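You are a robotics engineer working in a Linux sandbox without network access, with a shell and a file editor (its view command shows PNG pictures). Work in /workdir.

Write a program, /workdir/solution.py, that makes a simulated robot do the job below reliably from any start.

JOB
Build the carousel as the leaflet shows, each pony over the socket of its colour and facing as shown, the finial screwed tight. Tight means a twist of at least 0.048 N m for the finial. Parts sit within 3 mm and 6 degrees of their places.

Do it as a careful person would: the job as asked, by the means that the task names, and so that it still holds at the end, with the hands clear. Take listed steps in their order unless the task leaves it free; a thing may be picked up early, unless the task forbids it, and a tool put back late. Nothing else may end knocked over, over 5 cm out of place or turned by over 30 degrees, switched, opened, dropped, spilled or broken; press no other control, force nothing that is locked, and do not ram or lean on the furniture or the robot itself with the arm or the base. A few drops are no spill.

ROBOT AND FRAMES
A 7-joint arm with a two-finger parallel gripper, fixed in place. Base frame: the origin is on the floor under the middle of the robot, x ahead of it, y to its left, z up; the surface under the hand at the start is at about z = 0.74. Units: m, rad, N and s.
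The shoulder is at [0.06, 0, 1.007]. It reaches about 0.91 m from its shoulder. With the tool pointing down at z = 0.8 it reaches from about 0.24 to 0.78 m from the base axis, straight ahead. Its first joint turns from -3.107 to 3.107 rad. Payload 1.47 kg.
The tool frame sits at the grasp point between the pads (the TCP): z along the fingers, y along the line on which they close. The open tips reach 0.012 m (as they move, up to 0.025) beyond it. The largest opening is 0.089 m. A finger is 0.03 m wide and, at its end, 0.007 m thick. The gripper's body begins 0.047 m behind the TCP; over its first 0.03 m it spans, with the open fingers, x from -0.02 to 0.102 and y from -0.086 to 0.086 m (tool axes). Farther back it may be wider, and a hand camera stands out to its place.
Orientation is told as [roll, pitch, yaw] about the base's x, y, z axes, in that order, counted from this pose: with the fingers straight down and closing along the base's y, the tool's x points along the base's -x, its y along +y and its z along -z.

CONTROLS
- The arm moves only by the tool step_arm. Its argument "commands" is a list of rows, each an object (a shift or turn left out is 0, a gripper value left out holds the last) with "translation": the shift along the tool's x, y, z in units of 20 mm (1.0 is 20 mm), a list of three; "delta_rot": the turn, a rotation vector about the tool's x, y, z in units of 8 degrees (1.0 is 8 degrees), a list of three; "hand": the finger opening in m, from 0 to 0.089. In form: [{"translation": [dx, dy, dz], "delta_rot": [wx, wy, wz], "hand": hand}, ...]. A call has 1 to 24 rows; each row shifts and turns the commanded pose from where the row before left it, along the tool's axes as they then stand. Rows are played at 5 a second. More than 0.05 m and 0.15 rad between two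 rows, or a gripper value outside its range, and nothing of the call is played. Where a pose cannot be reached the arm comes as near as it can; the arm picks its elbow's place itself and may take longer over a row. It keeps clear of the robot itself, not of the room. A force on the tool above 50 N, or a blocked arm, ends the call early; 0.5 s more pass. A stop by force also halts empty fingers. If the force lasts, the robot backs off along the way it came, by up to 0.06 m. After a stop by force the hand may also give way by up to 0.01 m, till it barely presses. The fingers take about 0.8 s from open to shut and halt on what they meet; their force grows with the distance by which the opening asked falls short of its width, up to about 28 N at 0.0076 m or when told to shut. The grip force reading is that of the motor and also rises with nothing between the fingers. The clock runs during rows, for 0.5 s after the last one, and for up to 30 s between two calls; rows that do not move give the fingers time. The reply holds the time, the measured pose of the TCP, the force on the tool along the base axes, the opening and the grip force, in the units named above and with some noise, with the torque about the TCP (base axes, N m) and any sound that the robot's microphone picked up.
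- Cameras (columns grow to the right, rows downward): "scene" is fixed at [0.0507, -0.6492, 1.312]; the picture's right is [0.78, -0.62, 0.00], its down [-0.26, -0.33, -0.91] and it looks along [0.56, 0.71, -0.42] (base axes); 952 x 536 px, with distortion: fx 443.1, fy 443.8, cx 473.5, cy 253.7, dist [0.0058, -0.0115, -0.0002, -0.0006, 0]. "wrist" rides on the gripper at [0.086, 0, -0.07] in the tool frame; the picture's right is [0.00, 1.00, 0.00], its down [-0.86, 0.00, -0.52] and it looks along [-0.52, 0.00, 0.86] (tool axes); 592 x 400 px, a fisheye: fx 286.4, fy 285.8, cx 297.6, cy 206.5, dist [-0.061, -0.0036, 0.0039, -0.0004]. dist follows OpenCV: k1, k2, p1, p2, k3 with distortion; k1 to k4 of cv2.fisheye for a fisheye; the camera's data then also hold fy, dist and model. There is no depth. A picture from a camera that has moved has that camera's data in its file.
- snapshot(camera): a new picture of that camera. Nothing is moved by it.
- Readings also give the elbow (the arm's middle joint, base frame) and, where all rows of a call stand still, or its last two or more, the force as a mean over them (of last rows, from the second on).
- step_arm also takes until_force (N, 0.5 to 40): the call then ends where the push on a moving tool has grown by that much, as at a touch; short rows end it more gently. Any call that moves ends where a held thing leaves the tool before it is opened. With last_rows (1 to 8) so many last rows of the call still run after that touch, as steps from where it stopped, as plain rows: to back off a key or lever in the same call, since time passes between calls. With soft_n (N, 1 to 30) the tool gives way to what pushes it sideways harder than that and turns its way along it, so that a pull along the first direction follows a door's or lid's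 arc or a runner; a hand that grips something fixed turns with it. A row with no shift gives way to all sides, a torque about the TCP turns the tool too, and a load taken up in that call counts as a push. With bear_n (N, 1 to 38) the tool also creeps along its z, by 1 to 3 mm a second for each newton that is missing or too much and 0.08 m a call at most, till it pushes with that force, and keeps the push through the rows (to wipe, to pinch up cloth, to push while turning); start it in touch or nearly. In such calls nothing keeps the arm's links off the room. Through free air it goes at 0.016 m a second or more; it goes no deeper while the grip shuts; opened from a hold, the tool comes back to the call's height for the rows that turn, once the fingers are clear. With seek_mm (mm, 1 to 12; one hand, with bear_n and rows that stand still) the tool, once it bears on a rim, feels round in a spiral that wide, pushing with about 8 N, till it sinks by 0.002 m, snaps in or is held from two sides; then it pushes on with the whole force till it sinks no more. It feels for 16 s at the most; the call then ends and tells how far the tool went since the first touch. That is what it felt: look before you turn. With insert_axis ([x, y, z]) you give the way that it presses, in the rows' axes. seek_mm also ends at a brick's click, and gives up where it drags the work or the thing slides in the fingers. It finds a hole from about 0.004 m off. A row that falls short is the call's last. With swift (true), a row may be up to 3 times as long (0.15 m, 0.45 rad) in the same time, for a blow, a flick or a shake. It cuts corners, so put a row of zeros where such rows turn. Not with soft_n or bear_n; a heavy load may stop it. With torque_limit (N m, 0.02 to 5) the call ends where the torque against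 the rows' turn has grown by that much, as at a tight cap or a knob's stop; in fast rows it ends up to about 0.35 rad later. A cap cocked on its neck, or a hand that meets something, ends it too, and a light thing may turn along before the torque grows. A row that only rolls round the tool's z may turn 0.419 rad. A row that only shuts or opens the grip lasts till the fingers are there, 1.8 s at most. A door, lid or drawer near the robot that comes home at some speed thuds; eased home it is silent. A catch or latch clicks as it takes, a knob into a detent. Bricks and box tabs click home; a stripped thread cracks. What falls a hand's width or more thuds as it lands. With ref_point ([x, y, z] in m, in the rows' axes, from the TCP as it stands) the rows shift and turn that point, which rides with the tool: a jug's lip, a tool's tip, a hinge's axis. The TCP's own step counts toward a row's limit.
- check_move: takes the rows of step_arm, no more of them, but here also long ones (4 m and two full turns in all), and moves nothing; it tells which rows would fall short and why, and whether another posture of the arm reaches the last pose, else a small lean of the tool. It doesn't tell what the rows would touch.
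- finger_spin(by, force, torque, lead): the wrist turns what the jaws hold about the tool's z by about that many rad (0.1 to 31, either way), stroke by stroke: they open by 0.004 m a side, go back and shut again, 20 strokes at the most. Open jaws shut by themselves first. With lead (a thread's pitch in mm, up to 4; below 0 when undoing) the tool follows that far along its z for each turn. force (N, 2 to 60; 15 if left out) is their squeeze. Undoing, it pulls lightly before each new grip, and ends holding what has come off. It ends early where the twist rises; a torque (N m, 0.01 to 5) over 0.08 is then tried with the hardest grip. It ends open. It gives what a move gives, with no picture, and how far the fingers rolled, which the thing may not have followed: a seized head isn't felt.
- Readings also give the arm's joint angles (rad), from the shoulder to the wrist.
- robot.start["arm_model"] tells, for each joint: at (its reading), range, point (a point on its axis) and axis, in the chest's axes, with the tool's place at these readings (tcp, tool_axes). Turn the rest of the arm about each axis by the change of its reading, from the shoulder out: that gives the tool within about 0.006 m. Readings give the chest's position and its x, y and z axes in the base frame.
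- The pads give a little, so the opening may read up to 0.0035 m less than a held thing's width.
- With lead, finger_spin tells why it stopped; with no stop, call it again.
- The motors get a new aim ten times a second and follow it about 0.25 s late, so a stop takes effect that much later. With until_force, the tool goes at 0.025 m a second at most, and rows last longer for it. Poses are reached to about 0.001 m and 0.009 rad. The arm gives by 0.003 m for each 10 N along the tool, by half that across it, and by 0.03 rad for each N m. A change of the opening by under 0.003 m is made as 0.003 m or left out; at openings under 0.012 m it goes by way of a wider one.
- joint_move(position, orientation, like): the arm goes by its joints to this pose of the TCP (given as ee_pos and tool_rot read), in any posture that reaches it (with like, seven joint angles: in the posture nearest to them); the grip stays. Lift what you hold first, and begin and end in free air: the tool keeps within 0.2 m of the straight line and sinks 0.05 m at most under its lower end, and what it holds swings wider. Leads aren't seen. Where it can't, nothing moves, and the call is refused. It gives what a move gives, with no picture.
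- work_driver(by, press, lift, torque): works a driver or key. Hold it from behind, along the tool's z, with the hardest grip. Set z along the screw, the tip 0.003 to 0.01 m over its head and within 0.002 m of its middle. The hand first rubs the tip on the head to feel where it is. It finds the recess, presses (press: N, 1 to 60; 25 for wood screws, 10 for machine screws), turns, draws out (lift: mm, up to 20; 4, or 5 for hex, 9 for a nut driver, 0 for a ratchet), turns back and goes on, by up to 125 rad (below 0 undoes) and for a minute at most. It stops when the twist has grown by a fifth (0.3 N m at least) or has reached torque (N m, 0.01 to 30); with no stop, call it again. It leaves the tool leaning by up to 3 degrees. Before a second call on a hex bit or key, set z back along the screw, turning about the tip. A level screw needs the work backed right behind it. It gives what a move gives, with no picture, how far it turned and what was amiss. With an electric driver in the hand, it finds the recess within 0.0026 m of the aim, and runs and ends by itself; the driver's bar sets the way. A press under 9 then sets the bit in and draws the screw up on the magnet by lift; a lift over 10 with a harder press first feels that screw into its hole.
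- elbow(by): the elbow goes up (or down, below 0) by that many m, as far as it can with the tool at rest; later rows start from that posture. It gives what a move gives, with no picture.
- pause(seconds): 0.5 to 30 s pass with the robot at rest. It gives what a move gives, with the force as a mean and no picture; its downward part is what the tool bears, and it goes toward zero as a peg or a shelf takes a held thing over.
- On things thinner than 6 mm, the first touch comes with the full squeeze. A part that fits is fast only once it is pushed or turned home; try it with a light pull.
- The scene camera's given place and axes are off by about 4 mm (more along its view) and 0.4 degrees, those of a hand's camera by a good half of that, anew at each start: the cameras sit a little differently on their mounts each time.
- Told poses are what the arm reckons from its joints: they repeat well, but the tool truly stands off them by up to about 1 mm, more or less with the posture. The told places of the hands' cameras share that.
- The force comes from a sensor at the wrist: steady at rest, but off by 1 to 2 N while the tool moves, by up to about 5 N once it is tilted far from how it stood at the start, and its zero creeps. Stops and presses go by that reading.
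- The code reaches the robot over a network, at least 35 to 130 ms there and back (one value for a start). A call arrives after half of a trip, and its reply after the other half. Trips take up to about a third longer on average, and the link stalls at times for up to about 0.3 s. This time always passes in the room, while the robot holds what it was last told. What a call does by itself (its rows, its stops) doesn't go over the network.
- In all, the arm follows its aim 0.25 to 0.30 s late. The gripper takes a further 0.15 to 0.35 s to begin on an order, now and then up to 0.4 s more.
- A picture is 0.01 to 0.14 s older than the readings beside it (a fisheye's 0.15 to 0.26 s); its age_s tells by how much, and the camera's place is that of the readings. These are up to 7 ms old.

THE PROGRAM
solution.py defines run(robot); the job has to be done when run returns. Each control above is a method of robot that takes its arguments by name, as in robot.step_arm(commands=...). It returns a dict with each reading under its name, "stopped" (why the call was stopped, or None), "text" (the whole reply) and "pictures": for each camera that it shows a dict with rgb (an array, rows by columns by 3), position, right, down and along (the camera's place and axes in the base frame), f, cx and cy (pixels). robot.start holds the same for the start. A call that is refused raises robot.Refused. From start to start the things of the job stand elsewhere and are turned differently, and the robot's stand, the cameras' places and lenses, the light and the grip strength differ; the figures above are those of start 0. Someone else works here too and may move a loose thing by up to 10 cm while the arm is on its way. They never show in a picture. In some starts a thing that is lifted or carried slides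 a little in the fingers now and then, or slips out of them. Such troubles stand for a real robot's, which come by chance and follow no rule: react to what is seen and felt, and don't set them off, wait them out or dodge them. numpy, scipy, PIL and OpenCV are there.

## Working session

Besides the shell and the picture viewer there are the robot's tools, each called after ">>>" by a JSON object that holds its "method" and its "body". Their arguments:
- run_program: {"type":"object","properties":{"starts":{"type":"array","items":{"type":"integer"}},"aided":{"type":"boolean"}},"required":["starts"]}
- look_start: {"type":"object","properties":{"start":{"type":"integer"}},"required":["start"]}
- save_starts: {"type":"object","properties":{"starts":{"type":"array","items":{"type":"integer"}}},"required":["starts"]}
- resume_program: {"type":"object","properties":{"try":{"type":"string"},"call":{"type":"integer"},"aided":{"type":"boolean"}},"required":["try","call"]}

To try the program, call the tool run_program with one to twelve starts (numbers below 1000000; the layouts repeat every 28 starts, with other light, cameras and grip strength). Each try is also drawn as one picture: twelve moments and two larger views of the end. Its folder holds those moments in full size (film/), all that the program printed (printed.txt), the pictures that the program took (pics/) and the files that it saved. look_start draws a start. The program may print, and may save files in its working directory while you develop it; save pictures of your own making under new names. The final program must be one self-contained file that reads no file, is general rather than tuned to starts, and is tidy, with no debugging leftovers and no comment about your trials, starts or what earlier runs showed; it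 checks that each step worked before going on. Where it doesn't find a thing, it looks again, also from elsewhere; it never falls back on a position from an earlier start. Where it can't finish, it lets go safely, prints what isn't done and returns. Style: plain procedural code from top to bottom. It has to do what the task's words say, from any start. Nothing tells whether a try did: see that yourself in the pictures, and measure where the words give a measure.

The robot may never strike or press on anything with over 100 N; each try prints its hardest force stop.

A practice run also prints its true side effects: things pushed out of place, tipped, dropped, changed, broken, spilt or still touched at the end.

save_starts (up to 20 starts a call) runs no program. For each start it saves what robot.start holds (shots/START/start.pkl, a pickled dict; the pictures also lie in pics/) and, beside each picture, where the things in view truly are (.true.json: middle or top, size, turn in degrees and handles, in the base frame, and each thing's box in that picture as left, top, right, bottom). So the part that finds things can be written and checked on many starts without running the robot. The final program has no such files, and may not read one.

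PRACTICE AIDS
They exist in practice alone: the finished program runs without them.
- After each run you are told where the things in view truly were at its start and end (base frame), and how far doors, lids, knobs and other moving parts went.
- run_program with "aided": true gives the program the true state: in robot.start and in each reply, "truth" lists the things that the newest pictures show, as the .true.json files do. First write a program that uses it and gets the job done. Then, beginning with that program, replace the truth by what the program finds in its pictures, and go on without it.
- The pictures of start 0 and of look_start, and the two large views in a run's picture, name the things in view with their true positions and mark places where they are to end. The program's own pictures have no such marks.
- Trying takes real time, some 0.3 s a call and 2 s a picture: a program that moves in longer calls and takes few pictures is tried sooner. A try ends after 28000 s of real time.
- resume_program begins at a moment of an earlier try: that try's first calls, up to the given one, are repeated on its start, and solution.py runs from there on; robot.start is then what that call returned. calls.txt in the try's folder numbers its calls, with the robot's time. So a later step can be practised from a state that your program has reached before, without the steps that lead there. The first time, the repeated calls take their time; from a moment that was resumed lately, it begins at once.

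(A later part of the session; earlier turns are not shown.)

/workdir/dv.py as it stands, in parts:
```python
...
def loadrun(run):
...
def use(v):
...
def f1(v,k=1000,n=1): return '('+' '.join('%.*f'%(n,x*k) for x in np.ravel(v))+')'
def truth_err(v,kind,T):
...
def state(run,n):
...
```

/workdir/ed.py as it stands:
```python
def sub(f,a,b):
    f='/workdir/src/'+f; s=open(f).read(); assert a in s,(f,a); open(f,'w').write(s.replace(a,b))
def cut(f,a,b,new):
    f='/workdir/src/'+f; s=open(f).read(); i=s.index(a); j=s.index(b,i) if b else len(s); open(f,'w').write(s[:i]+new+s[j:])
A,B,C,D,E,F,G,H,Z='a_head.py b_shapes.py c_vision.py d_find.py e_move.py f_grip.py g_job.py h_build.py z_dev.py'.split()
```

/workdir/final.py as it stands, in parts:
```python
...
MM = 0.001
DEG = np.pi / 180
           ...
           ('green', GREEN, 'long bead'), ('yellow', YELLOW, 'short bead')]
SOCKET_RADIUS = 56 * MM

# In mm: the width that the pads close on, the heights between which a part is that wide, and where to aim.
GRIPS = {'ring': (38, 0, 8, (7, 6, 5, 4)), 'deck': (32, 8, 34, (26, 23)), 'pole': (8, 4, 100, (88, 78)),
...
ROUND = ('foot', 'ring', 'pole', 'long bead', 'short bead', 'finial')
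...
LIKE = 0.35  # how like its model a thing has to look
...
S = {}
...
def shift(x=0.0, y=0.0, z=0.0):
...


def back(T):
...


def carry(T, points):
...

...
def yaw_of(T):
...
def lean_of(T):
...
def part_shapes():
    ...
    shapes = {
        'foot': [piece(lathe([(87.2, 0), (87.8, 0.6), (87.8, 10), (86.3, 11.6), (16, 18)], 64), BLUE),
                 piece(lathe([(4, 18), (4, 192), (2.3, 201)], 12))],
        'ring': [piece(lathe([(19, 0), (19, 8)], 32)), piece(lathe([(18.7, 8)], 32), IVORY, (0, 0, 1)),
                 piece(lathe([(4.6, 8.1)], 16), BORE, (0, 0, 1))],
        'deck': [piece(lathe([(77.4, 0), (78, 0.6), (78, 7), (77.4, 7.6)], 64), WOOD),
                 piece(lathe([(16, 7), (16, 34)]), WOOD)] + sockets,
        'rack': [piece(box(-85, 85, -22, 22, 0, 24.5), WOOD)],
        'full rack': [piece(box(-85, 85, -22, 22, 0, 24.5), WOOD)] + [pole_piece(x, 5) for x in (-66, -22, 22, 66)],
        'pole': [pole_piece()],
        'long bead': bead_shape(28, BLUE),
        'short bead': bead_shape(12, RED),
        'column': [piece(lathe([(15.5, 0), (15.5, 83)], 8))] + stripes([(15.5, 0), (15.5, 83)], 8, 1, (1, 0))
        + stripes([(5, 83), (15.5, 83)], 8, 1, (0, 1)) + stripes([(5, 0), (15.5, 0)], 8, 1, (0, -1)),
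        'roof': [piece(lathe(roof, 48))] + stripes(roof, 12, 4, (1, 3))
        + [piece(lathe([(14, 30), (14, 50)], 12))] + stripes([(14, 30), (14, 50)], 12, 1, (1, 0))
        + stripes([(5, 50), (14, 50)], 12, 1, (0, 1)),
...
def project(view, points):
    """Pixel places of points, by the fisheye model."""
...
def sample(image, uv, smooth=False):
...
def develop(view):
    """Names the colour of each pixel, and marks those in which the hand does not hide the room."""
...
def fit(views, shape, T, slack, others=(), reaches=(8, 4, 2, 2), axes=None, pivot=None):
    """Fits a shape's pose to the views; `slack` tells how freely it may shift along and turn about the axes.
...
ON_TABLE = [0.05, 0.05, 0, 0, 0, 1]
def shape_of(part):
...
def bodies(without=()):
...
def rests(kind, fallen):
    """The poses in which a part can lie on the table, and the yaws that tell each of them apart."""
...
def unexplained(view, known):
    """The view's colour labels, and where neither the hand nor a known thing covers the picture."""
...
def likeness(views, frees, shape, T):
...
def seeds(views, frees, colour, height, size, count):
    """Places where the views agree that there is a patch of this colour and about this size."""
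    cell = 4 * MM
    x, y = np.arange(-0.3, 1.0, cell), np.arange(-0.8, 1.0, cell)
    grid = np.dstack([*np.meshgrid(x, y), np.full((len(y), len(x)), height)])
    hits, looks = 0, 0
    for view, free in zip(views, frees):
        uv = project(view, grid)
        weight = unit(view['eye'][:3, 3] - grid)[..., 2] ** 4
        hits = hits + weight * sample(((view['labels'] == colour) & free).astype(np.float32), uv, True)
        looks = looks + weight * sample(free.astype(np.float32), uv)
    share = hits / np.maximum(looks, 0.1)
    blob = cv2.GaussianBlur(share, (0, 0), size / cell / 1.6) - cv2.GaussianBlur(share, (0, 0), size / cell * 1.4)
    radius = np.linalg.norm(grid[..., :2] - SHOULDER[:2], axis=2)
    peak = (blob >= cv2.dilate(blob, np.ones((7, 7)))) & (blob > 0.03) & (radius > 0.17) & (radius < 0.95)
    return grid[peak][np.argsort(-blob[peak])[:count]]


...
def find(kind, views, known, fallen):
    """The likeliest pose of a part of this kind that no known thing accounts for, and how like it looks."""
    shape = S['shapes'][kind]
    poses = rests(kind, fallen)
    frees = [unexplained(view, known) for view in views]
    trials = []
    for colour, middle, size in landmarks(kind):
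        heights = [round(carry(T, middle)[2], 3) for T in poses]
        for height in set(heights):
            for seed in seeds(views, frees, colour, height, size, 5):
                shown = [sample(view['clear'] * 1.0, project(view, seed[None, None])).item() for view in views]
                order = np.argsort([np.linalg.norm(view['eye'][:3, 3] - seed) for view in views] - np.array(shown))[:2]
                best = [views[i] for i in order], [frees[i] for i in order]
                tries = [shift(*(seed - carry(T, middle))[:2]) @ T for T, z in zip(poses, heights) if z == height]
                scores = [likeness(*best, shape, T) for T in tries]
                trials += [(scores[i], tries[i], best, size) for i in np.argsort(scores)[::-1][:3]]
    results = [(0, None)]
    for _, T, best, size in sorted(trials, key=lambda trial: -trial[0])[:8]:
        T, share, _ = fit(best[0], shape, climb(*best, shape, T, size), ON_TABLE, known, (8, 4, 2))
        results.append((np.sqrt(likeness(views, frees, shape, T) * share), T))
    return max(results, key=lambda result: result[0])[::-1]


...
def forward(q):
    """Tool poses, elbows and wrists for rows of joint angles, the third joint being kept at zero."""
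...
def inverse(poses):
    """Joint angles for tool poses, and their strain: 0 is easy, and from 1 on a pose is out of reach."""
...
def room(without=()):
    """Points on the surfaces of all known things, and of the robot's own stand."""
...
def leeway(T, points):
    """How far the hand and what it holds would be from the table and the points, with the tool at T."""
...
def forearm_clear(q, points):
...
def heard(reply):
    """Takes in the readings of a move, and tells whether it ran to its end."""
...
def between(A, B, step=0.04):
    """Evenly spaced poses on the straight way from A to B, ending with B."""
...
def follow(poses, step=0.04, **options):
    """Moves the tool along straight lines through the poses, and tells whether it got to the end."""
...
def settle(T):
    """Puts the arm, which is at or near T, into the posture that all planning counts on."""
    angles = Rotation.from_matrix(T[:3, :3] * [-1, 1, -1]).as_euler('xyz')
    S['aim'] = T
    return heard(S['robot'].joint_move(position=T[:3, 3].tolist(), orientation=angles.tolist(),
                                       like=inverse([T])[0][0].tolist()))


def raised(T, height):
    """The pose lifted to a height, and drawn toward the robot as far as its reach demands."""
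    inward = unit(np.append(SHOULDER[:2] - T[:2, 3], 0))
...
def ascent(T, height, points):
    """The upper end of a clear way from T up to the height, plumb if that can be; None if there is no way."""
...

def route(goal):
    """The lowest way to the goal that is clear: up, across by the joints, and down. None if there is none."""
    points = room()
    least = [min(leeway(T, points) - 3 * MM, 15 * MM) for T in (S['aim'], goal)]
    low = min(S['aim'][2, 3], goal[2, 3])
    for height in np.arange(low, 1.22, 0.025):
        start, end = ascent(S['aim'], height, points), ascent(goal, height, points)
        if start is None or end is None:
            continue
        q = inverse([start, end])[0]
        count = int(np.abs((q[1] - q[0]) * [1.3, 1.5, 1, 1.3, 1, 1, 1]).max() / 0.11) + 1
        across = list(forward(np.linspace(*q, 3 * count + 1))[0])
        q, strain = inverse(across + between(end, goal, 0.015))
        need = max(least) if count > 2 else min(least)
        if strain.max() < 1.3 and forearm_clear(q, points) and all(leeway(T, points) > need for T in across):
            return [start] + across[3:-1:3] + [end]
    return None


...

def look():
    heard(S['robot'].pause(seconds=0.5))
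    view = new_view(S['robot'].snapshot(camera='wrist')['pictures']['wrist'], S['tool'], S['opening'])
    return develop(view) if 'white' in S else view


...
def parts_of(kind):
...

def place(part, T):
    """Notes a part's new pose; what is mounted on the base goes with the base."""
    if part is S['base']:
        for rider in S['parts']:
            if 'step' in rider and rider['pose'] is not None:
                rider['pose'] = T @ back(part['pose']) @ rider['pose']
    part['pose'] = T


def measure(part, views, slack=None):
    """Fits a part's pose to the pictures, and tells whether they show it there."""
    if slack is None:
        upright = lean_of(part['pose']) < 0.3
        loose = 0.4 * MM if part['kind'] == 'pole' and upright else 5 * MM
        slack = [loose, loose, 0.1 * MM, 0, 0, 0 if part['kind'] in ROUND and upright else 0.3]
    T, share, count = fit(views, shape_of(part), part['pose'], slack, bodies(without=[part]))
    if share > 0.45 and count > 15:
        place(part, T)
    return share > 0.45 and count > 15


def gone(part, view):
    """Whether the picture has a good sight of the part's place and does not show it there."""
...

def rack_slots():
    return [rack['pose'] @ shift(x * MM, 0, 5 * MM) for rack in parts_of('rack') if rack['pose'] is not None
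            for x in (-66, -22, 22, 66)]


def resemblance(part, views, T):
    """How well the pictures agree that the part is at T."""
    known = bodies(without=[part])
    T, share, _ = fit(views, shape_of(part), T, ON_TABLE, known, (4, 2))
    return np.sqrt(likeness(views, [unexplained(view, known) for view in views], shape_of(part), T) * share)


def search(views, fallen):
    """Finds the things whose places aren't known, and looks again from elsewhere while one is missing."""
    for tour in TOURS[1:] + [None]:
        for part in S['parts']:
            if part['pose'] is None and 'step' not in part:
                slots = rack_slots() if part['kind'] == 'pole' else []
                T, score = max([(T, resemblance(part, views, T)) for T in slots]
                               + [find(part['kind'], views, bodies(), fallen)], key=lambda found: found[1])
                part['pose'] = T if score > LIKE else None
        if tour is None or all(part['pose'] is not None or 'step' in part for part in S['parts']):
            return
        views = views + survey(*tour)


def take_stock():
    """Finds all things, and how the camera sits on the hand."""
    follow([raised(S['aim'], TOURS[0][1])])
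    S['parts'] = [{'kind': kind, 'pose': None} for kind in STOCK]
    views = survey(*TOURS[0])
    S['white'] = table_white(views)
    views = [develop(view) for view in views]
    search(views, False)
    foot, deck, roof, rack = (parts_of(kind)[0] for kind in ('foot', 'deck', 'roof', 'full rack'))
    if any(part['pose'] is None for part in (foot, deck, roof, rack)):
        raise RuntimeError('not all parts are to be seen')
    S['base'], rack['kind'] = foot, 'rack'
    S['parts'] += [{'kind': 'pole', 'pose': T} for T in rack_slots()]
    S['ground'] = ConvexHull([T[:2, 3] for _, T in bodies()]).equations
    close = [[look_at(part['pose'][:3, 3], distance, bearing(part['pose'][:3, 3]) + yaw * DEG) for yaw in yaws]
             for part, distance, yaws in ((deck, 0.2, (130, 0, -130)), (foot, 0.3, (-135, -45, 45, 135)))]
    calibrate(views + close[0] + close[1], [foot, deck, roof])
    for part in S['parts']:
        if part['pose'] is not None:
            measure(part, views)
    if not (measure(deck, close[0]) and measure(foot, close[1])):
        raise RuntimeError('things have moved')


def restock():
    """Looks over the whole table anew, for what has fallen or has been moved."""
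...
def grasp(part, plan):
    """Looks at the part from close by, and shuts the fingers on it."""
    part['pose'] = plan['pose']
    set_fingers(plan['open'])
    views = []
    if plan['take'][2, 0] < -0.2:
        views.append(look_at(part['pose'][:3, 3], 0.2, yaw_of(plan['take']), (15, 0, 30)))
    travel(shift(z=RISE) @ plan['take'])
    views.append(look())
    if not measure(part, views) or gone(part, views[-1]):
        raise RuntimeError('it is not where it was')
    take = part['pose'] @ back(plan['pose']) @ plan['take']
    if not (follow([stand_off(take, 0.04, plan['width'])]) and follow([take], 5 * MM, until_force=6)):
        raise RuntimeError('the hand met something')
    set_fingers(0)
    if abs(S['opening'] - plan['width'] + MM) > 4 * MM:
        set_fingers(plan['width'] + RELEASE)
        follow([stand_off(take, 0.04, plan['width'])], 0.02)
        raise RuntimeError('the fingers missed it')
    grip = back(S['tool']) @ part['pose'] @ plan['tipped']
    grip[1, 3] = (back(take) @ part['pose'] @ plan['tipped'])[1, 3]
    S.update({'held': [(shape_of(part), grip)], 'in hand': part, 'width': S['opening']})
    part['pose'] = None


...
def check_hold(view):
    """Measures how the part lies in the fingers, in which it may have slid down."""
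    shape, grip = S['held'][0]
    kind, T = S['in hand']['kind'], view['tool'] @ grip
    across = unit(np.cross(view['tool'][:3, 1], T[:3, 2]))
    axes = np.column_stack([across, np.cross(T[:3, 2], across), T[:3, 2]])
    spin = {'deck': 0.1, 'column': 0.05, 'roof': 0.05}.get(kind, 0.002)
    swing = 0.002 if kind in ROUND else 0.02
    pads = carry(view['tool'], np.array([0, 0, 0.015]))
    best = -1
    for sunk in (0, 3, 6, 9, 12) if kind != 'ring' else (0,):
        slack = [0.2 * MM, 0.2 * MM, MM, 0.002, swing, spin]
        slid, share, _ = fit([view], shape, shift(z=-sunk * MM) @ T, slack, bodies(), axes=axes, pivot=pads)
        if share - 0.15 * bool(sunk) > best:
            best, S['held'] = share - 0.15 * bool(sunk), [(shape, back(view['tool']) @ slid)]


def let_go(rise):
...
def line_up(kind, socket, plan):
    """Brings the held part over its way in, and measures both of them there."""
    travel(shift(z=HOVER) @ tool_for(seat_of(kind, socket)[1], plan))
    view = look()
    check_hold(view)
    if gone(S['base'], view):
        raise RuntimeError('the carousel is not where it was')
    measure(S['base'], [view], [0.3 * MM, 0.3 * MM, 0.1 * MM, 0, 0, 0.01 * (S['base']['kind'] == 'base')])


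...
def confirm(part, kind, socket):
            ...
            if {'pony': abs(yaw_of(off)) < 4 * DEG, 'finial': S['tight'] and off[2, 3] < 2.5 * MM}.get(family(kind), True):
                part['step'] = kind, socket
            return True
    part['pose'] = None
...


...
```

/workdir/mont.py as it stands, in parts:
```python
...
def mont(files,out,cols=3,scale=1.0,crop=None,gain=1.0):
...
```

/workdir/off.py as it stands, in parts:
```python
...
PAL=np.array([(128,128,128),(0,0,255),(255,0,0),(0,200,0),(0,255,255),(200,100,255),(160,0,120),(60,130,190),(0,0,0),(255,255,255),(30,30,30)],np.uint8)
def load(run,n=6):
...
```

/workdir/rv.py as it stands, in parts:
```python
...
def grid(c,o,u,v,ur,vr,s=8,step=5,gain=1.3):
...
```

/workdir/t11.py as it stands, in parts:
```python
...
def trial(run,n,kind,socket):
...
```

```bash
cd /workdir && for s in 3 5; do echo == $s; head -c 3000 runs/013_start$s/log.txt; done; ls shots | wc -l; ls shots/0
```

```text
== 3
  #25 search foot 0.87 | roof 0.78 | deck 0.74 | leaflet 0.58 | full ra 0.75 | column 0.47 | purple  0.78 | pink po 0.51 | green p 0.85 | yellow  0.68 | finial 0.63 | long be 0.86 | short b 0.81 | long be 0.84 | short b 0.64 | ring 0.64
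cam (0.3 -0.6 4.7) (-0.8 1.1 5.7)
  #54 measure deck True 0.88 844 d (-0.5 -1.0 -0.1) 0.0 err(-0.5 0.8 -0.1) tilt 0/0.0
  #54 measure foot True 0.98 468 d (-0.6 -0.0 0.0) -0.0 err(-1.3 0.5 0.6) tilt 0/0.0
STEP ring None #54 t=90 real=59
  plan tilt -40 slide 0 org (12 0 25) j7 (0.3 -0.7) 4.4s
  #64 measure ring True 0.94 185 d (0.0 0.1 -0.1) 0.0 err(-0.8 0.9 -0.0) tilt 0/0.0
  #74 hold 0.28/0.28 95 d (0.2 -0.0 0.3) (0.0 -0.0 -0.0) w 36.7 err(-0.3 0.3 -0.2) tilt 0/0.1
  #74 measure foot True 0.96 50 d (0.4 -0.3 0.0) 0.0 err(-0.9 0.2 0.6) tilt 0/0.0
  #86 measure foot True 1.00 120 d (-1.1 1.4 -0.0) -0.0 err(-1.0 0.6 0.6) tilt 0/0.0
  #86 confirm 0.88 32 d (0.2 0.1 1.3) yaw -0.0 err(-0.7 0.7 1.4) tilt 0/0.0
STEP deck None #86 t=153 real=104
  plan tilt -40 slide 0 org (15 0 34) j7 (-1.1 -0.7) 1.9s
  #96 measure deck True 0.69 585 d (-0.0 0.2 0.2) -0.2 err(-0.5 1.0 0.2) tilt 0/0.0
  #106 hold 0.53/0.53 347 d (0.3 -0.2 0.2) (4.6 0.0 5.5) w 30.4 err(0.1 0.6 0.0) tilt 0/0.2
  #106 measure foot True 0.92 50 d (0.3 -0.3 0.0) -0.0 err(-0.6 0.3 0.6) tilt 0/0.0
  #111 step 3 3 at (464 348 804) e (0.2 0.1 -0.5) F (-0.6 -0.1 0.2) w 30.4  stopped in row 3: the force on the tool changed by as much as was asked; the commanded pose now lies
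  #118 measure foot False 0.00 120 d (0.0 0.0 0.0) 0.0 err(-0.6 0.3 0.6) tilt 0/0.0
  #118 confirm 0.84 260 d (-0.1 0.6 -0.9) yaw 157.6 err(-0.7 0.9 -0.8) tilt 0/0.1
STEP pole 0 #118 t=212 real=156
  plan tilt 15 slide 0 org (-20 0 88) j7 (0.7 1.4) 1.6s
  #123 measure pole False 0.36 44 d (-0.2 -0.3 0.0) -0.0 err(2.0 1.6 0.0) tilt 0/0.0
!!! #123 pole it is not where it was
STEP pole 0 #123 t=223 real=163
  #148 search ~base 0.79 | ~roof 0.81 | ~rack 0.95 | ~column 0.43 | ~purple 0.79 | ~pink p 0.45 | ~green  0.84 | ~yellow 0.84 | ~finial 0.79 | ~long b 0.88 | ~short  0.74 | ~long b 0.84 | ~short  0.79 | ~pole 0.60 | ~pole 0.57 | ~pole 0.47 | ~pole 0.52
STEP pole 0 #148 t=255 real=184
  plan tilt 15 slide 0 org (-20 0 88) j7 (0.7 1.4) 1.4s
  #154 measure pole False 0.30 44 d (-0.2 -0.5 0.0) -0.0 err(2.0 1.3 0.0) tilt 0/0.0
!!! #154 pole it is not where it was
STEP pole 0 #154 t=271 real=193
  #179 search ~base 0.79 | ~roof 0.81 | ~rack 0.94 | ~column 0.43 | ~purple 0.77 | ~pink p 0.47 | ~green  0.84 | ~yellow 0.83 | ~finial 0.79 | ~long b 0.89 | ~short  0.73 | ~long b 0.86 | ~short  0.78 | ~pole 0.59 | ~pole 0.59 | ~pole 0.48 | ~pole 0.52
STEP pole 0 #179 t=304 real=215
  plan tilt 15 slide 0 org (-20 0 88) j7 (0.7 1.4) 1.3s
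  #185 measure pole False 0.32 44 d (-0.1 -0.4 0.0) 0.0 err(2.1 1.4 -0.0) tilt 0/0.0
!!! #185 pole it is not where it was
STEP pole 0 #185 t=319 real=224
  #210 search ~base 0.78 | ~roof 0.81 | ~rack 0.94 | ~column 0.41 | ~purple 0.78 | ~pink p 0.48 | ~green  0.85 | ~yellow == 5
  #25 search foot 0.93 | roof 0.75 | deck 0.77 | leaflet 0.55 | full ra 0.76 | column 0.59 | purple  0.76 | pink po 0.82 | green p 0.79 | yellow  0.77 | finial 0.75 | long be 0.83 | short b 0.79 | long be 0.76 | short b 0.72 | ring 0.67
cam (-0.1 1.4 2.5) (-2.8 0.7 2.9)
  #54 measure deck True 0.89 836 d (-0.4 -0.2 -0.1) 0.0 err(-0.2 -0.5 -0.1) tilt 0/0.0
  #54 measure foot True 0.98 468 d (-0.6 0.1 0.1) 0.0 err(-0.7 -0.1 0.6) tilt 0/0.0
STEP ring None #54 t=92 real=62
  plan tilt -40 slide 0 org (12 0 25) j7 (0.4 0.6) 4.9s
  #65 measure ring True 0.80 184 d (0.2 0.2 -0.0) 0.0 err(0.4 -0.4 0.0) tilt 0/0.0
  #75 hold 0.84/0.84 94 d (0.3 -0.0 0.4) (-0.0 0.1 -0.0) w 37.8 err(0.5 -0.2 -0.6) tilt 0/0.2
  #75 measure foot True 1.00 49 d (-0.3 0.0 0.0) 0.0 err(-1.0 -0.1 0.7) tilt 0/0.0
  #86 measure foot True 0.92 118 d (-0.5 -0.2 -0.0) 0.0 err(-1.5 -0.3 0.6) tilt 0/0.0
  #86 confirm 1.00 44 d (0.3 0.0 -2.9) yaw 0.0 err(-1.3 -0.3 -2.7) tilt 0/0.0
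STEP deck None #86 t=155 real=104
  plan tilt -40 slide 0 org (17 -0 33) j7 (-1.1 -0.6) 1.9s
  #97 measure deck True 0.85 575 d (0.4 0.3 0.3) -0.0 err(0.1 -0.2 0.2) tilt 0/0.0
  #107 hold 0.39/0.39 377 d (-0.2 0.1 -0.2) (-0.3 -0.6 -0.4) w 32.8 err(-0.2 0.0 1.1) tilt 0/0.4
  #107 measure foot True 0.77 48 d (0.4 -0.3 0.0) -0.0 err(-1.1 -0.6 0.7) tilt 0/0.0
  #109 step 15 3 at (427 370 970) e (0.3 0.7 0.5) F (2.2 -0.6 0.1) w 32.8  stopped in row 15: the force on the tool changed by as much as was asked; the commanded pose now lie
  #122 measure foot False 0.00 120 d (0.0 0.0 0.0) 0.0 err(-2.1 1.4 0.7) tilt 0/0.0
  #122 confirm 0.83 260 d (1.2 -1.6 -0.7) yaw 150.0 err(-1.0 0.9 -0.6) tilt 0/0.4
STEP pole 0 #122 t=219 real=162
  plan tilt 20 slide 0 org (-30 0 95) j7 (-0.4 2.4) 1.4s
  #127 measure pole False 0.15 34 d (-0.3 0.3 -0.0) -0.0 err(3.1 -0.9 -0.0) tilt 0/0.0
!!! #127 pole it is not where it was
STEP pole 0 #127 t=227 real=167
!!! #179 pole it found no way there; nothing moved
STEP pole 0 #179 t=306 real=218
!!! #179 pole it is nowhere to be seen
STEP pole 0 #179 t=306 real=218
!!! #231 pole it found no way there; nothing moved
STEP pole 0 #231 t=386 real=269
!!! #231 pole it is nowhere to be seen
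STEP pole 0 #231 t=386 real=269
!!! #283 pole it found no way there; nothing moved
STEP pole 0 #283 t=467 real=320
!!! #283 pole it is nowhere to be seen
STEP pole 0 #283 t=467 real=320
!!! #335 pole it found no way there; nothing moved
STEP pole 0 #335 t=547 real=373
!!! #335 pole it is nowhere to be seen
STEP pole 0 #335 t=547 real=373
!!! #387 pole it found no way there; nothing moved
STEP pole 0 #387 t=629 real=430
!!! #387 pole it is nowhere to be seen
STEP pole 0 #387 t=629 real=430
!!! #439 pole it found no way there; nothing moved
END t=711 real=483 mounted 2
28
pics
start.pkl
```

```bash
cd /workdir && cat off.py | head -40; cat > t13.py <<'E'
exec(open('dv.py').read())
for run in ('013_start3','013_start5','013_start2','013_start9','013_start0','013_start11'):
    V=loadrun(run); ns=sorted(V)
    v=[V[n] for n in ns if V[n]['step'] and V[n]['step'][0]=='pole'][0]
    tr=v['truth']; rack=[t for t in tr if 'rack' in t['name'] or 'holder' in t['name'] or 'stand' in t['name']]
    use(v); R=parts_of('rack')[0]['pose']
    print(run,[ (t['name'],f1(np.array(t['centre'])-R[:3,3]),t['yaw'],round(yaw_of(R)/DEG,1)) for t in rack])
    print('   true',[f1(carry(back(R),np.array(t['centre']))) for t in tr if 'pole' in t['name'] and t not in rack])
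    print('   mine',[f1(carry(back(R),p['pose'][:3,3])) for p in parts_of('pole') if p['pose'] is not None])
E
python3 t13.py
```

```text
import pickle, sys, time, glob, os
for f in ('a_head','b_shapes','c_vision','d_find','e_move','f_grip'): exec(compile(open(f'/workdir/src/{f}.py').read(),f,'exec'))
import lib
from mont import mont
np.set_printoptions(suppress=True,precision=2,linewidth=200)
S.update(hands={},held=[],parts=[],shapes=part_shapes()); S['camera error']=np.eye(4)
PAL=np.array([(128,128,128),(0,0,255),(255,0,0),(0,200,0),(0,255,255),(200,100,255),(160,0,120),(60,130,190),(0,0,0),(255,255,255),(30,30,30)],np.uint8)
def load(run,n=6):
    V=pickle.load(open(f'/workdir/runs/{run}/views.pkl','rb')); S['camera error']=np.eye(4); S['parts']=[]
    vs=[new_view(p,T,0.0889) for t,p,T in V]; S['white']=table_white(vs[:n])
    return [develop(v) for v in vs]
def overlay(view,items,scale=2,crop=None):
    im=cv2.resize(np.clip(view['rgb']*1.3,0,255).astype(np.uint8)[:,:,::-1],None,fx=scale,fy=scale,interpolation=cv2.INTER_CUBIC)
    for i,(shape,T) in enumerate(items):
        at,n,c=outline(view,shape,T,items[:i]+items[i+1:]+hand_bodies(view,False))
        if not len(at): continue
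        off=borders(view,at,n,c,3)
        for u,o in zip(project(view,at),off):
            cv2.circle(im,tuple(np.round(((u+.5)*scale-.5)*16).astype(int)),12,(0,255,0) if abs(o)<0.7 else (0,200,255) if abs(o)<1.5 else (0,0,255) if np.isfinite(o) else (255,0,255),-1,cv2.LINE_AA,4)
    return im if crop is None else im[crop[1]*scale:crop[3]*scale,crop[0]*scale:crop[2]*scale]
013_start3 []
   true ['(65.5 -0.2 57.0)', '(21.4 0.2 57.0)', '(-22.2 -0.3 57.0)', '(-66.3 0.1 57.0)']
   mine ['(-67.1 -2.7 5.0)', '(-23.0 -2.7 5.0)', '(21.3 -2.7 5.0)', '(65.5 -2.6 5.0)']
013_start5 []
   true ['(67.0 0.0 57.0)', '(22.4 -0.4 57.0)', '(-20.8 -0.9 57.0)', '(-64.6 -0.7 57.0)']
   mine ['(-68.0 -2.1 5.0)', '(-23.9 -1.4 5.0)', '(20.4 -0.6 5.0)', '(64.4 0.1 5.0)']
013_start2 []
   true ['(67.7 -0.5 57.0)', '(23.8 0.4 57.0)', '(-19.8 -0.2 57.0)', '(-64.2 -0.1 57.0)']
   mine ['(-63.9 -0.9 5.0)', '(-19.8 -1.0 5.0)', '(24.0 -0.8 5.0)', '(68.3 -0.7 5.0)']
013_start9 []
   true ['(67.2 -0.2 57.0)', '(22.7 -0.9 57.0)', '(-21.2 -1.0 57.0)', '(-65.0 -1.0 57.0)']
   mine ['(-66.2 -1.7 5.0)', '(-22.0 -1.7 5.0)', '(22.1 -1.6 5.0)', '(66.3 -1.5 5.0)']
013_start0 []
   true ['(65.9 1.0 57.0)', '(22.6 0.5 57.0)', '(-21.8 0.8 57.0)', '(-66.0 0.1 57.0)']
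   mine ['(-67.1 -1.5 5.0)', '(-22.8 -1.8 5.0)', '(21.1 -1.7 5.0)', '(65.3 -1.7 5.0)']
013_start11 []
   true ['(67.1 0.6 57.0)', '(22.4 0.3 57.0)', '(-21.5 0.6 57.0)', '(-64.8 0.2 57.0)']
   mine ['(-66.0 -1.8 5.0)', '(-22.0 -1.6 5.0)', '(22.1 -1.4 5.0)', '(66.0 -1.1 5.0)']
```

```bash
cd /workdir && grep -n "pink pony" runs/013_start0/log.txt | head -3; awk '/STEP pink pony/{c++} c>=1 && c<=3' runs/013_start0/log.txt | cut -c1-260 | head -40; python3 - <<'E'
import json,glob
f=glob.glob('/workdir/shots/0/pics/*scene*.true.json')[0]
d=json.load(open(f)); d=d if isinstance(d,list) else d[[k for k in d if isinstance(d[k],list)][0]]
print(d[0]); print([t['name'] for t in d])
E
```

```text
106:STEP pink pony 1 #418 t=746 real=659
110:  #432 measure pink pony True 0.75 142 d (0.6 0.4 0.0) 0.4 err(0.9 -0.6 0.0) tilt 0/0.0 dyaw -0
120:!!! #459 pink pony it is not on its seat
STEP pink pony 1 #418 t=746 real=659
  #426 measure base True 0.89 420 d (-0.5 -0.2 -0.0) -0.6 err(0.2 -0.2 0.3) tilt 0/0.0
  #426 pole 0.69 err(-0.0 -0.8 -0.3) tilt 0/0.4
  plan tilt -5 slide 0 org (-20 0 57) j7 (-2.3 -1.9) 1.1s
  #432 measure pink pony True 0.75 142 d (0.6 0.4 0.0) 0.4 err(0.9 -0.6 0.0) tilt 0/0.0 dyaw -0
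  #442 hold 0.04/0.52 112 d (3.4 0.2 14.4) (-0.0 2.3 0.0) w 16.0 err(2.2 -3.6 2.5) tilt 3/2.2 dyaw 0
  #442 measure base True 0.85 221 d (0.0 -0.6 0.0) 0.6 err(0.2 -0.8 0.3) tilt 0/0.0
  #445 step 14 8 at (517 1 896) e (0.6 1.0 37.3) F (0.0 0.7 -0.1) w 16.0  stopped in row 9: the force on
  #451 measure base True 0.68 228 d (-0.3 0.3 0.0) -3.3 err(-0.1 -0.5 0.3) tilt 0/0.0
  #451 confirm 0.00 114 d (0.0 0.0 0.0) yaw -90.0 err(43.2 75.2 -15.6) tilt 0/0.0 dyaw 12
  #455 measure base True 0.78 228 d (0.1 -0.6 -0.0) -12.0 err(0.1 -1.1 0.3) tilt 0/0.0
  #455 confirm 0.05 120 d (-0.0 0.0 -0.2) yaw -5.3 err(43.2 65.3 -15.8) tilt 0/0.0 dyaw 84
  #459 measure base True 0.87 214 d (0.1 0.9 -0.0) 1.0 err(0.1 -0.1 0.3) tilt 0/0.0
  #459 confirm 0.00 86 d (0.0 0.0 0.0) yaw -135.0 err(45.8 62.4 -15.6) tilt 0/0.0 dyaw -44
!!! #459 pink pony it is not on its seat
STEP pink pony 1 #459 t=811 real=725
  #463 measure base True 0.87 224 d (-0.1 -0.2 -0.0) -0.7 err(0.0 -0.4 0.3) tilt 0/0.0
  #463 confirm 0.01 83 d (-0.0 0.0 0.0) yaw -74.6 err(46.2 64.5 -15.6) tilt 0/0.0 dyaw 15
  #467 measure base True 0.93 223 d (0.1 -0.5 -0.0) -0.2 err(0.1 -0.9 0.3) tilt 0/0.0
  #467 confirm 0.08 120 d (-0.0 0.0 -0.0) yaw -20.7 err(44.1 65.5 -15.7) tilt 0/0.0 dyaw 69
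  #471 measure base True 0.85 219 d (0.0 0.6 -0.0) 1.0 err(0.1 -0.3 0.3) tilt 0/0.0
  #471 confirm 0.00 84 d (-0.0 0.0 0.0) yaw -150.0 err(45.3 61.7 -15.6) tilt 0/0.0 dyaw -59
  #495 search ~base 0.59 | ~roof 0.86 | ~rack 0.94 | ~column 0.75 | ~green  0.86 | ~yellow 0.85 | ~finial 0.83 | pink po 0.45(383 56 748)90
STEP pink pony 1 #495 t=862 real=758
  #504 measure base True 0.90 420 d (-0.6 0.2 0.0) -0.7 err(-0.1 -0.6 0.3) tilt 0/0.0
  #504 pole 0.70 err(0.5 -0.0 -0.2) tilt 0/0.6
  plan none 0.7s
  stageplan none 2.2s
  stageplan none 2.1s
  stageplan none 2.1s
  stageplan none 2.1s
  stageplan none 2.0s
  stageplan none 2.0s
  stageplan tilt 0 slide 0 org (20 4 19) j7 (-2.6 2.1) 2.3s
  #511 measure pink pony False 0.21 155 d (0.5 -0.1 0.0) 0.3 err(-3.5 -4.2 0.1) tilt 90/90.0 dyaw -125
!!! #511 pink pony it is not where it was
{'name': 'carousel foot', 'centre': [0.475, -0.046, 0.84], 'size': [0.176, 0.176, 0.201], 'yaw': 177.0, 'tilt': 0, 'foot_top_z': [0.74, 0.941], 'box': [406, 269, 493, 386]}
['carousel foot', 'bearing ring', 'carousel deck', 'carousel pole', 'short bead', 'wooden pony', 'carousel pole', 'long bead', 'wooden pony', 'carousel pole', 'short bead', 'wooden pony', 'carousel pole', 'long bead', 'wooden pony', 'striped column']
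```

```bash
cd /workdir && cat > t14.py <<'E'
exec(open('dv.py').read())
V=loadrun('013_start0'); ns=[n for n in sorted(V) if 471<n<=495]
state('013_start0',495); views=[develop(V[n]) for n in ns]
part=parts_of('pink pony')[0]; T0=part['pose']; known=bodies(without=[part]); shape=shape_of(part)
e,t=truth_err(V[511],'pink pony',T0); print(t)
frees=[unexplained(v,known) for v in views]
res=[]
for R in rests('pink pony',True):
    c=np.vstack([p['points'] for p in shape]); c=carry(R,(c.min(0)+c.max(0))/2)
    T=shift(*(np.array(t['centre'])-c)[:2])@R
    res.append((likeness(views,frees,shape,T),T))
res.sort(key=lambda r:-r[0])
for s,T in res[:6]:
    T2,sh,n=fit(views,shape,T,ON_TABLE,known); print('%.2f'%s,'lean %.0f yaw %.0f'%(lean_of(T)/DEG,yaw_of(T)/DEG),T[2,1],'%.2f %.2f'%(likeness(views,frees,shape,T2),sh),n)
print('found yaw',yaw_of(T0)/DEG,T0[2,1],likeness(views,frees,shape,T0))
ims=[]
for v in views+[develop(V[511])]:
    u=project(v,np.array(t['centre'])).astype(int)
    if 30<u[0]<560 and 30<u[1]<370:
        r=30 if v is not V[511] else 70
        w=np.s_[u[1]-r:u[1]+r,u[0]-r:u[0]+r]
        ims.append(np.vstack([cv2.resize(np.clip(v['rgb'][w]*1.3,0,255).astype(np.uint8)[:,:,::-1],(200,200)),cv2.resize(PAL[v['labels'][w]],(200,200),interpolation=0)]))
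mont(ims,'v/a.png',6)
E
python3 t14.py
```

```text
{'name': 'wooden pony', 'centre': [0.414, 0.053, 0.748], 'size': [0.068, 0.016, 0.056], 'yaw': -167.0, 'tilt': 90, 'foot_top_z': [0.74, 0.756]}
0.79 lean 90 yaw -165 -0.9999999999999999 0.86 0.74 248
0.68 lean 90 yaw 180 -1.0 0.86 0.74 248
0.58 lean 90 yaw 75 1.0 0.57 0.36 256
0.55 lean 90 yaw 90 1.0 0.59 0.34 258
0.54 lean 90 yaw -150 -1.0 0.86 0.74 248
0.51 lean 90 yaw 60 1.0 0.55 0.34 256
found yaw 68.04325073115632 1.0 0.5555555555555556
```

View /workdir/v/a.png

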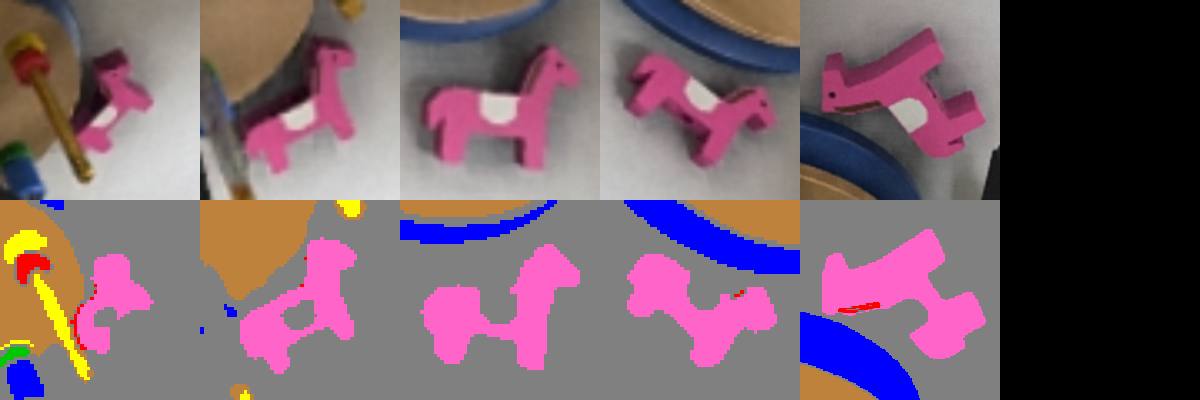

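```bash
cd /workdir && cat > e1.py <<'E'
from ed import *
sub(D,"""    return grid[peak][np.argsort(-blob[peak])[:count]]
""","""    found = grid[peak][np.argsort(-blob[peak])[:count]]
    points, weights = grid[share > 0.5], share[share > 0.5]
    for _ in range(3):
        near = weights * (cdist(found, points) < 2 * size)
        found = (near @ points + 0.01 * found) / (near.sum(1, keepdims=True) + 0.01)
    return found
""")
sub(D,"np.argsort(scores)[::-1][:3]]","np.argsort(scores)[::-1][:5]]")
sub(D,"key=lambda trial: -trial[0])[:8]:","key=lambda trial: -trial[0])[:10]:")
sub(E,"""    return heard(S['robot'].joint_move(position=T[:3, 3].tolist(), orientation=angles.tolist(),
                                       like=inverse([T])[0][0].tolist()))
""","""    try:
        return heard(S['robot'].joint_move(position=T[:3, 3].tolist(), orientation=angles.tolist(),
                                           like=inverse([T])[0][0].tolist()))
    except S['robot'].Refused:
        return True
""")
cut(E,"def route(goal)","def look()",'''def route(goal, berth=15 * MM):
    """The lowest way to the goal that is clear: up, across by the joints, and down. None if there is none."""
    points = room()
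    least = [min(leeway(T, points) - 3 * MM, berth) for T in (S['aim'], goal)]
    low = min(S['aim'][2, 3], goal[2, 3])
    for height in np.arange(low, 1.22, 0.025):
        start, end = ascent(S['aim'], height, points), ascent(goal, height, points)
        if start is None or end is None:
            continue
        q = inverse([start, end])[0]
        count = int(np.abs((q[1] - q[0]) * [1.3, 1.5, 1, 1.3, 1, 1, 1]).max() / 0.11) + 1
        across = list(forward(np.linspace(*q, 3 * count + 1))[0])
        q, strain = inverse(across + between(end, goal, 0.015))
        need = max(least) if count > 2 else min(least)
        if strain.max() < 1.3 and forearm_clear(q, points) and all(leeway(T, points) > need for T in across):
            return [start] + across[3:-1:3] + [end]
    return None


def travel(goal):
    """Goes to the goal. A held part may slide down in the fingers, so it gets more room and comes down gently."""
    way = (S['held'] and route(goal, 25 * MM)) or route(goal)
    if way is None:
        raise RuntimeError('there is no clear way')
    gently = {'until_force': 6} if S['held'] else {}
    if not (follow(way) and settle(way[-1]) and (np.allclose(way[-1], goal) or follow([goal], **gently))):
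        raise RuntimeError('the arm was stopped on its way')


''')
cut(G,"def place(part, T)","def measure(",'''def place(part, T):
    """Notes a part's new pose; what stands on it goes with it."""
    for rider in S['parts']:
        if rider.get('on') is part and rider['pose'] is not None:
            rider['pose'] = T @ back(part['pose']) @ rider['pose']
    part['pose'] = T


''')
sub(G,"""    if slack is None:
        upright = lean_of(part['pose']) < 0.3
        loose = 0.4 * MM if part['kind'] == 'pole' and upright else 5 * MM
        slack = [loose, loose, 0.1 * MM, 0, 0, 0 if part['kind'] in ROUND and upright else 0.3]
""","""    if slack is None:
        slack = [5 * MM, 5 * MM, 0.1 * MM, 0, 0, 0 if part['kind'] in ROUND and lean_of(part['pose']) < 0.3 else 0.3]
""")
cut(G,"def rack_slots","def resemblance",'''def rack_slots():
    return [rack['pose'] @ shift(x * MM, 0, 5 * MM) for rack in parts_of('rack') if rack['pose'] is not None
            for x in SLOTS]


''')
sub(G,"""                part['pose'] = T if score > LIKE else None
""","""                part['pose'] = T if score > LIKE else None
                part['on'] = parts_of('rack')[0] if any(T is slot for slot in slots) else None
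""")
sub(G,"""    S['base'], rack['kind'] = foot, 'rack'
    S['parts'] += [{'kind': 'pole', 'pose': T} for T in rack_slots()]
""","""    S['base'] = foot
""")
sub(G,"""        raise RuntimeError('things have moved')
""","""        raise RuntimeError('things have moved')
    rack['kind'] = 'rack'
    S['parts'] += [{'kind': 'pole', 'pose': T, 'on': rack} for T in rack_slots()]
""")
sub(G,"""            measure(part, views)
            if resemblance(part, views, part['pose']) < LIKE:
""","""            if not part.get('on'):
                measure(part, views)
            if resemblance(part, views, part['pose']) < LIKE:
""")
sub(A,"SOCKET_RADIUS = 56 * MM\n","SOCKET_RADIUS = 56 * MM\nSLOTS = (-66, -22, 22, 66)\n")
sub(B,"for x in (-66, -22, 22, 66)]","for x in SLOTS]")
sub(H,"""    if not measure(part, views) or gone(part, views[-1]):
        raise RuntimeError('it is not where it was')
""","""    if not measure(part.get('on') or part, views) or gone(part, views[-1]):
        T, score = find(part['kind'], views, bodies(without=[part]), True)
        part.update(pose=T if score > 0.5 else None, on=None)
        raise RuntimeError('it is not where it was')
""")
sub(H,"""    S.update({'held': [(shape_of(part), grip)], 'in hand': part, 'width': S['opening']})
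    part['pose'] = None
""","""    S.update({'held': [(shape_of(part), grip)], 'in hand': part, 'width': S['opening']})
    part.update(pose=None, on=None)
""")
sub(H,"""    \"\"\"Measures how the part lies in the fingers, in which it may have slid down.\"\"\"""","""    \"\"\"Measures how the part lies in the fingers, and tells how far it has slid down in them.\"\"\"""")
sub(H,"for sunk in (0, 3, 6, 9, 12) if","for sunk in range(0, 22, 3) if")
sub(H,"""[(shape, back(view['tool']) @ slid)]
""","""[(shape, back(view['tool']) @ slid)]
    return T[2, 3] - (view['tool'] @ S['held'][0][1])[2, 3]
""")
sub(H,"""    view = look()
    check_hold(view)
""","""    view = look()
    if check_hold(view) > 5 * MM and kind != 'pole':
        raise RuntimeError('it has slid in the fingers')
""")
sub(H,"                part['step'] = kind, socket\n","                part.update(step=(kind, socket), on=base)\n")
E
python3 e1.py && cat > t15.py <<'E'
exec(open('dv.py').read())
V=loadrun('013_start0'); ns=[n for n in sorted(V) if 471<n<=495]
state('013_start0',495); views=[develop(V[n]) for n in ns]
part=parts_of('pink pony')[0]; known=bodies(without=[part])
for vs in (views,[develop(V[511])]):
    t0=time.time(); T,s=find('pink pony',vs,known,True); print(s,yaw_of(T)/DEG,T[2,1],time.time()-t0)
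v=use(V[442]); S['in hand']=part; print(check_hold(v), f1(truth_err(v,'pink pony',v['tool']@S['held'][0][1])[0]))
# rack
for run in ('013_start3','013_start5','013_start2','013_start9','013_start0','013_start11'):
    V=loadrun(run); ns=sorted(V); S['parts']=[]
    sv=[develop(V[n]) for n in ns[:6]]
    hv=[V[n] for n in ns if V[n]['step'] and V[n]['step'][0]=='pole'][0]; use(hv)
    rack=parts_of('rack')[0]; S['parts']=[p for p in S['parts'] if p['kind']!='pole']; rack['kind']='full rack'
    measure(rack,sv); rack['kind']='rack'; S['parts']+=[{'kind':'pole','pose':T,'on':rack} for T in rack_slots()]
    er=lambda:[f1(truth_err(hv,'pole',p['pose'])[0][:2]) for p in parts_of('pole')]
    print(run,er(),['%.2f'%resemblance(p,sv,p['pose']) for p in parts_of('pole')]); print('   ',measure(rack,[hv]),er(),[ '%.2f %d'%fit([hv],shape_of(p),p['pose'],[MM,MM,MM,0,0,0],bodies([p]),(4,2))[1:] for p in parts_of('pole')])
E
python3 t15.py
```

```text
0.8135328811991993 -168.37516990178418 -0.9999999999999999 0.7214596271514893
0.8851673310914369 -167.28305584807637 -0.9999999999999999 0.3767123222351074
0.015863040164551312 (2.4 -4.2 1.2)
013_start3 ['(-0.2 0.3)', '(-0.4 -0.1)', '(-0.5 0.5)', '(-0.7 0.0)'] ['0.48', '0.51', '0.49', '0.43']
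    True ['(-0.5 1.2)', '(-0.6 0.8)', '(-0.7 1.5)', '(-0.8 1.1)'] ['0.55 44', '0.90 48', '1.00 18', '1.00 7']
013_start5 ['(0.6 -1.3)', '(0.3 -1.5)', '(-0.0 -0.6)', '(0.7 -0.7)'] ['0.00', '0.00', '0.00', '0.00']
    True ['(0.6 -0.3)', '(-0.3 -1.2)', '(-1.3 -1.0)', '(-1.3 -1.9)'] ['0.38 34', '0.95 40', '0.98 48', '1.00 54']
013_start2 ['(1.2 -1.4)', '(1.3 -1.9)', '(1.4 -1.3)', '(0.6 -1.7)'] ['0.54', '0.58', '0.55', '0.47']
    True ['(0.9 -1.1)', '(0.6 -1.9)', '(0.2 -1.6)', '(-1.1 -2.4)'] ['0.98 60', '0.77 44', '0.00 3', '0.00 0']
013_start9 ['(0.0 -1.4)', '(-0.0 -1.2)', '(-0.1 -1.1)', '(0.8 -0.9)'] ['0.73', '0.73', '0.73', '0.66']
    True ['(-0.2 -1.2)', '(-0.3 -1.0)', '(-0.4 -0.9)', '(0.5 -0.7)'] ['0.73 41', '1.00 47', '1.00 53', '0.98 57']
013_start0 ['(0.1 -0.1)', '(0.7 -0.5)', '(0.3 -0.8)', '(0.9 -0.2)'] ['0.71', '0.64', '0.62', '0.60']
    True ['(-0.2 -0.0)', '(0.1 -0.3)', '(-0.7 -0.7)', '(-0.4 0.0)'] ['0.94 50', '0.86 37', '0.00 0', '0.00 0']
013_start11 ['(1.4 -0.9)', '(1.1 -0.1)', '(0.8 -0.3)', '(1.5 -0.5)'] ['0.64', '0.60', '0.54', '0.51']
    True ['(0.7 -0.7)', '(0.1 -0.3)', '(-0.5 -1.0)', '(-0.2 -1.6)'] ['1.00 63', '0.86 43', '0.50 10', '0.00 0']
```

```bash
cd /workdir && cat > t16.py <<'E'
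exec(open('dv.py').read())
ims=[]
for run in ('013_start5','013_start3'):
    V=loadrun(run); ns=sorted(V); S['parts']=[]
    sv=[develop(V[n]) for n in ns[:6]]
    hv=[V[n] for n in ns if V[n]['step'] and V[n]['step'][0]=='pole'][0]; use(hv)
    rack=parts_of('rack')[0]; c=0
    for v in sv+[hv]:
        u=project(v,carry(rack['pose'],np.array([0,0,0.05]))).astype(int); r=50
        if r<u[0]<592-r and r<u[1]<400-r and (c<2 or v is hv):
            c+=1
            w=np.s_[u[1]-r:u[1]+r,u[0]-r:u[0]+r]
            ims.append(np.vstack([cv2.resize(np.clip(v['rgb'][w]*1.3,0,255).astype(np.uint8)[:,:,::-1],(200,200)),cv2.resize(PAL[v['labels'][w]],(200,200),interpolation=0)]))
    hsv=[]
    for v in sv+[hv]:
        H=cv2.cvtColor(cv2.GaussianBlur(v['rgb'],(0,0),0.6),cv2.COLOR_RGB2HSV)
        p=np.array([carry(T,np.array([0,0,z])) for T in rack_slots() for z in np.arange(0.06,0.1,0.01)])
        q=np.array([carry(rack['pose'],np.array([x,y,0.0245])) for x in (-.044,0,.044,.08,-.08) for y in (-.014,.014)])
        a=sample(H,project(v,p[None]))[0]; b=sample(H,project(v,q[None]))[0]
        if a[:,2].min()>0: print(run,np.median(a,0),np.median(b,0))
mont(ims,'v/a.png',6)
E
python3 t16.py
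```

```text
013_start5 [36.93  0.29 67.02] [ 32.46   0.39 113.45]
013_start5 [37.96  0.68 91.4 ] [ 32.84   0.45 101.25]
013_start5 [35.98  0.76 89.49] [ 32.04   0.42 114.58]
013_start3 [36.93  0.51 83.49] [32.39  0.41 98.86]
013_start3 [37.32  0.68 76.4 ] [33.68  0.47 88.83]
013_start3 [38.22  0.84 76.62] [31.33  0.44 80.84]
```

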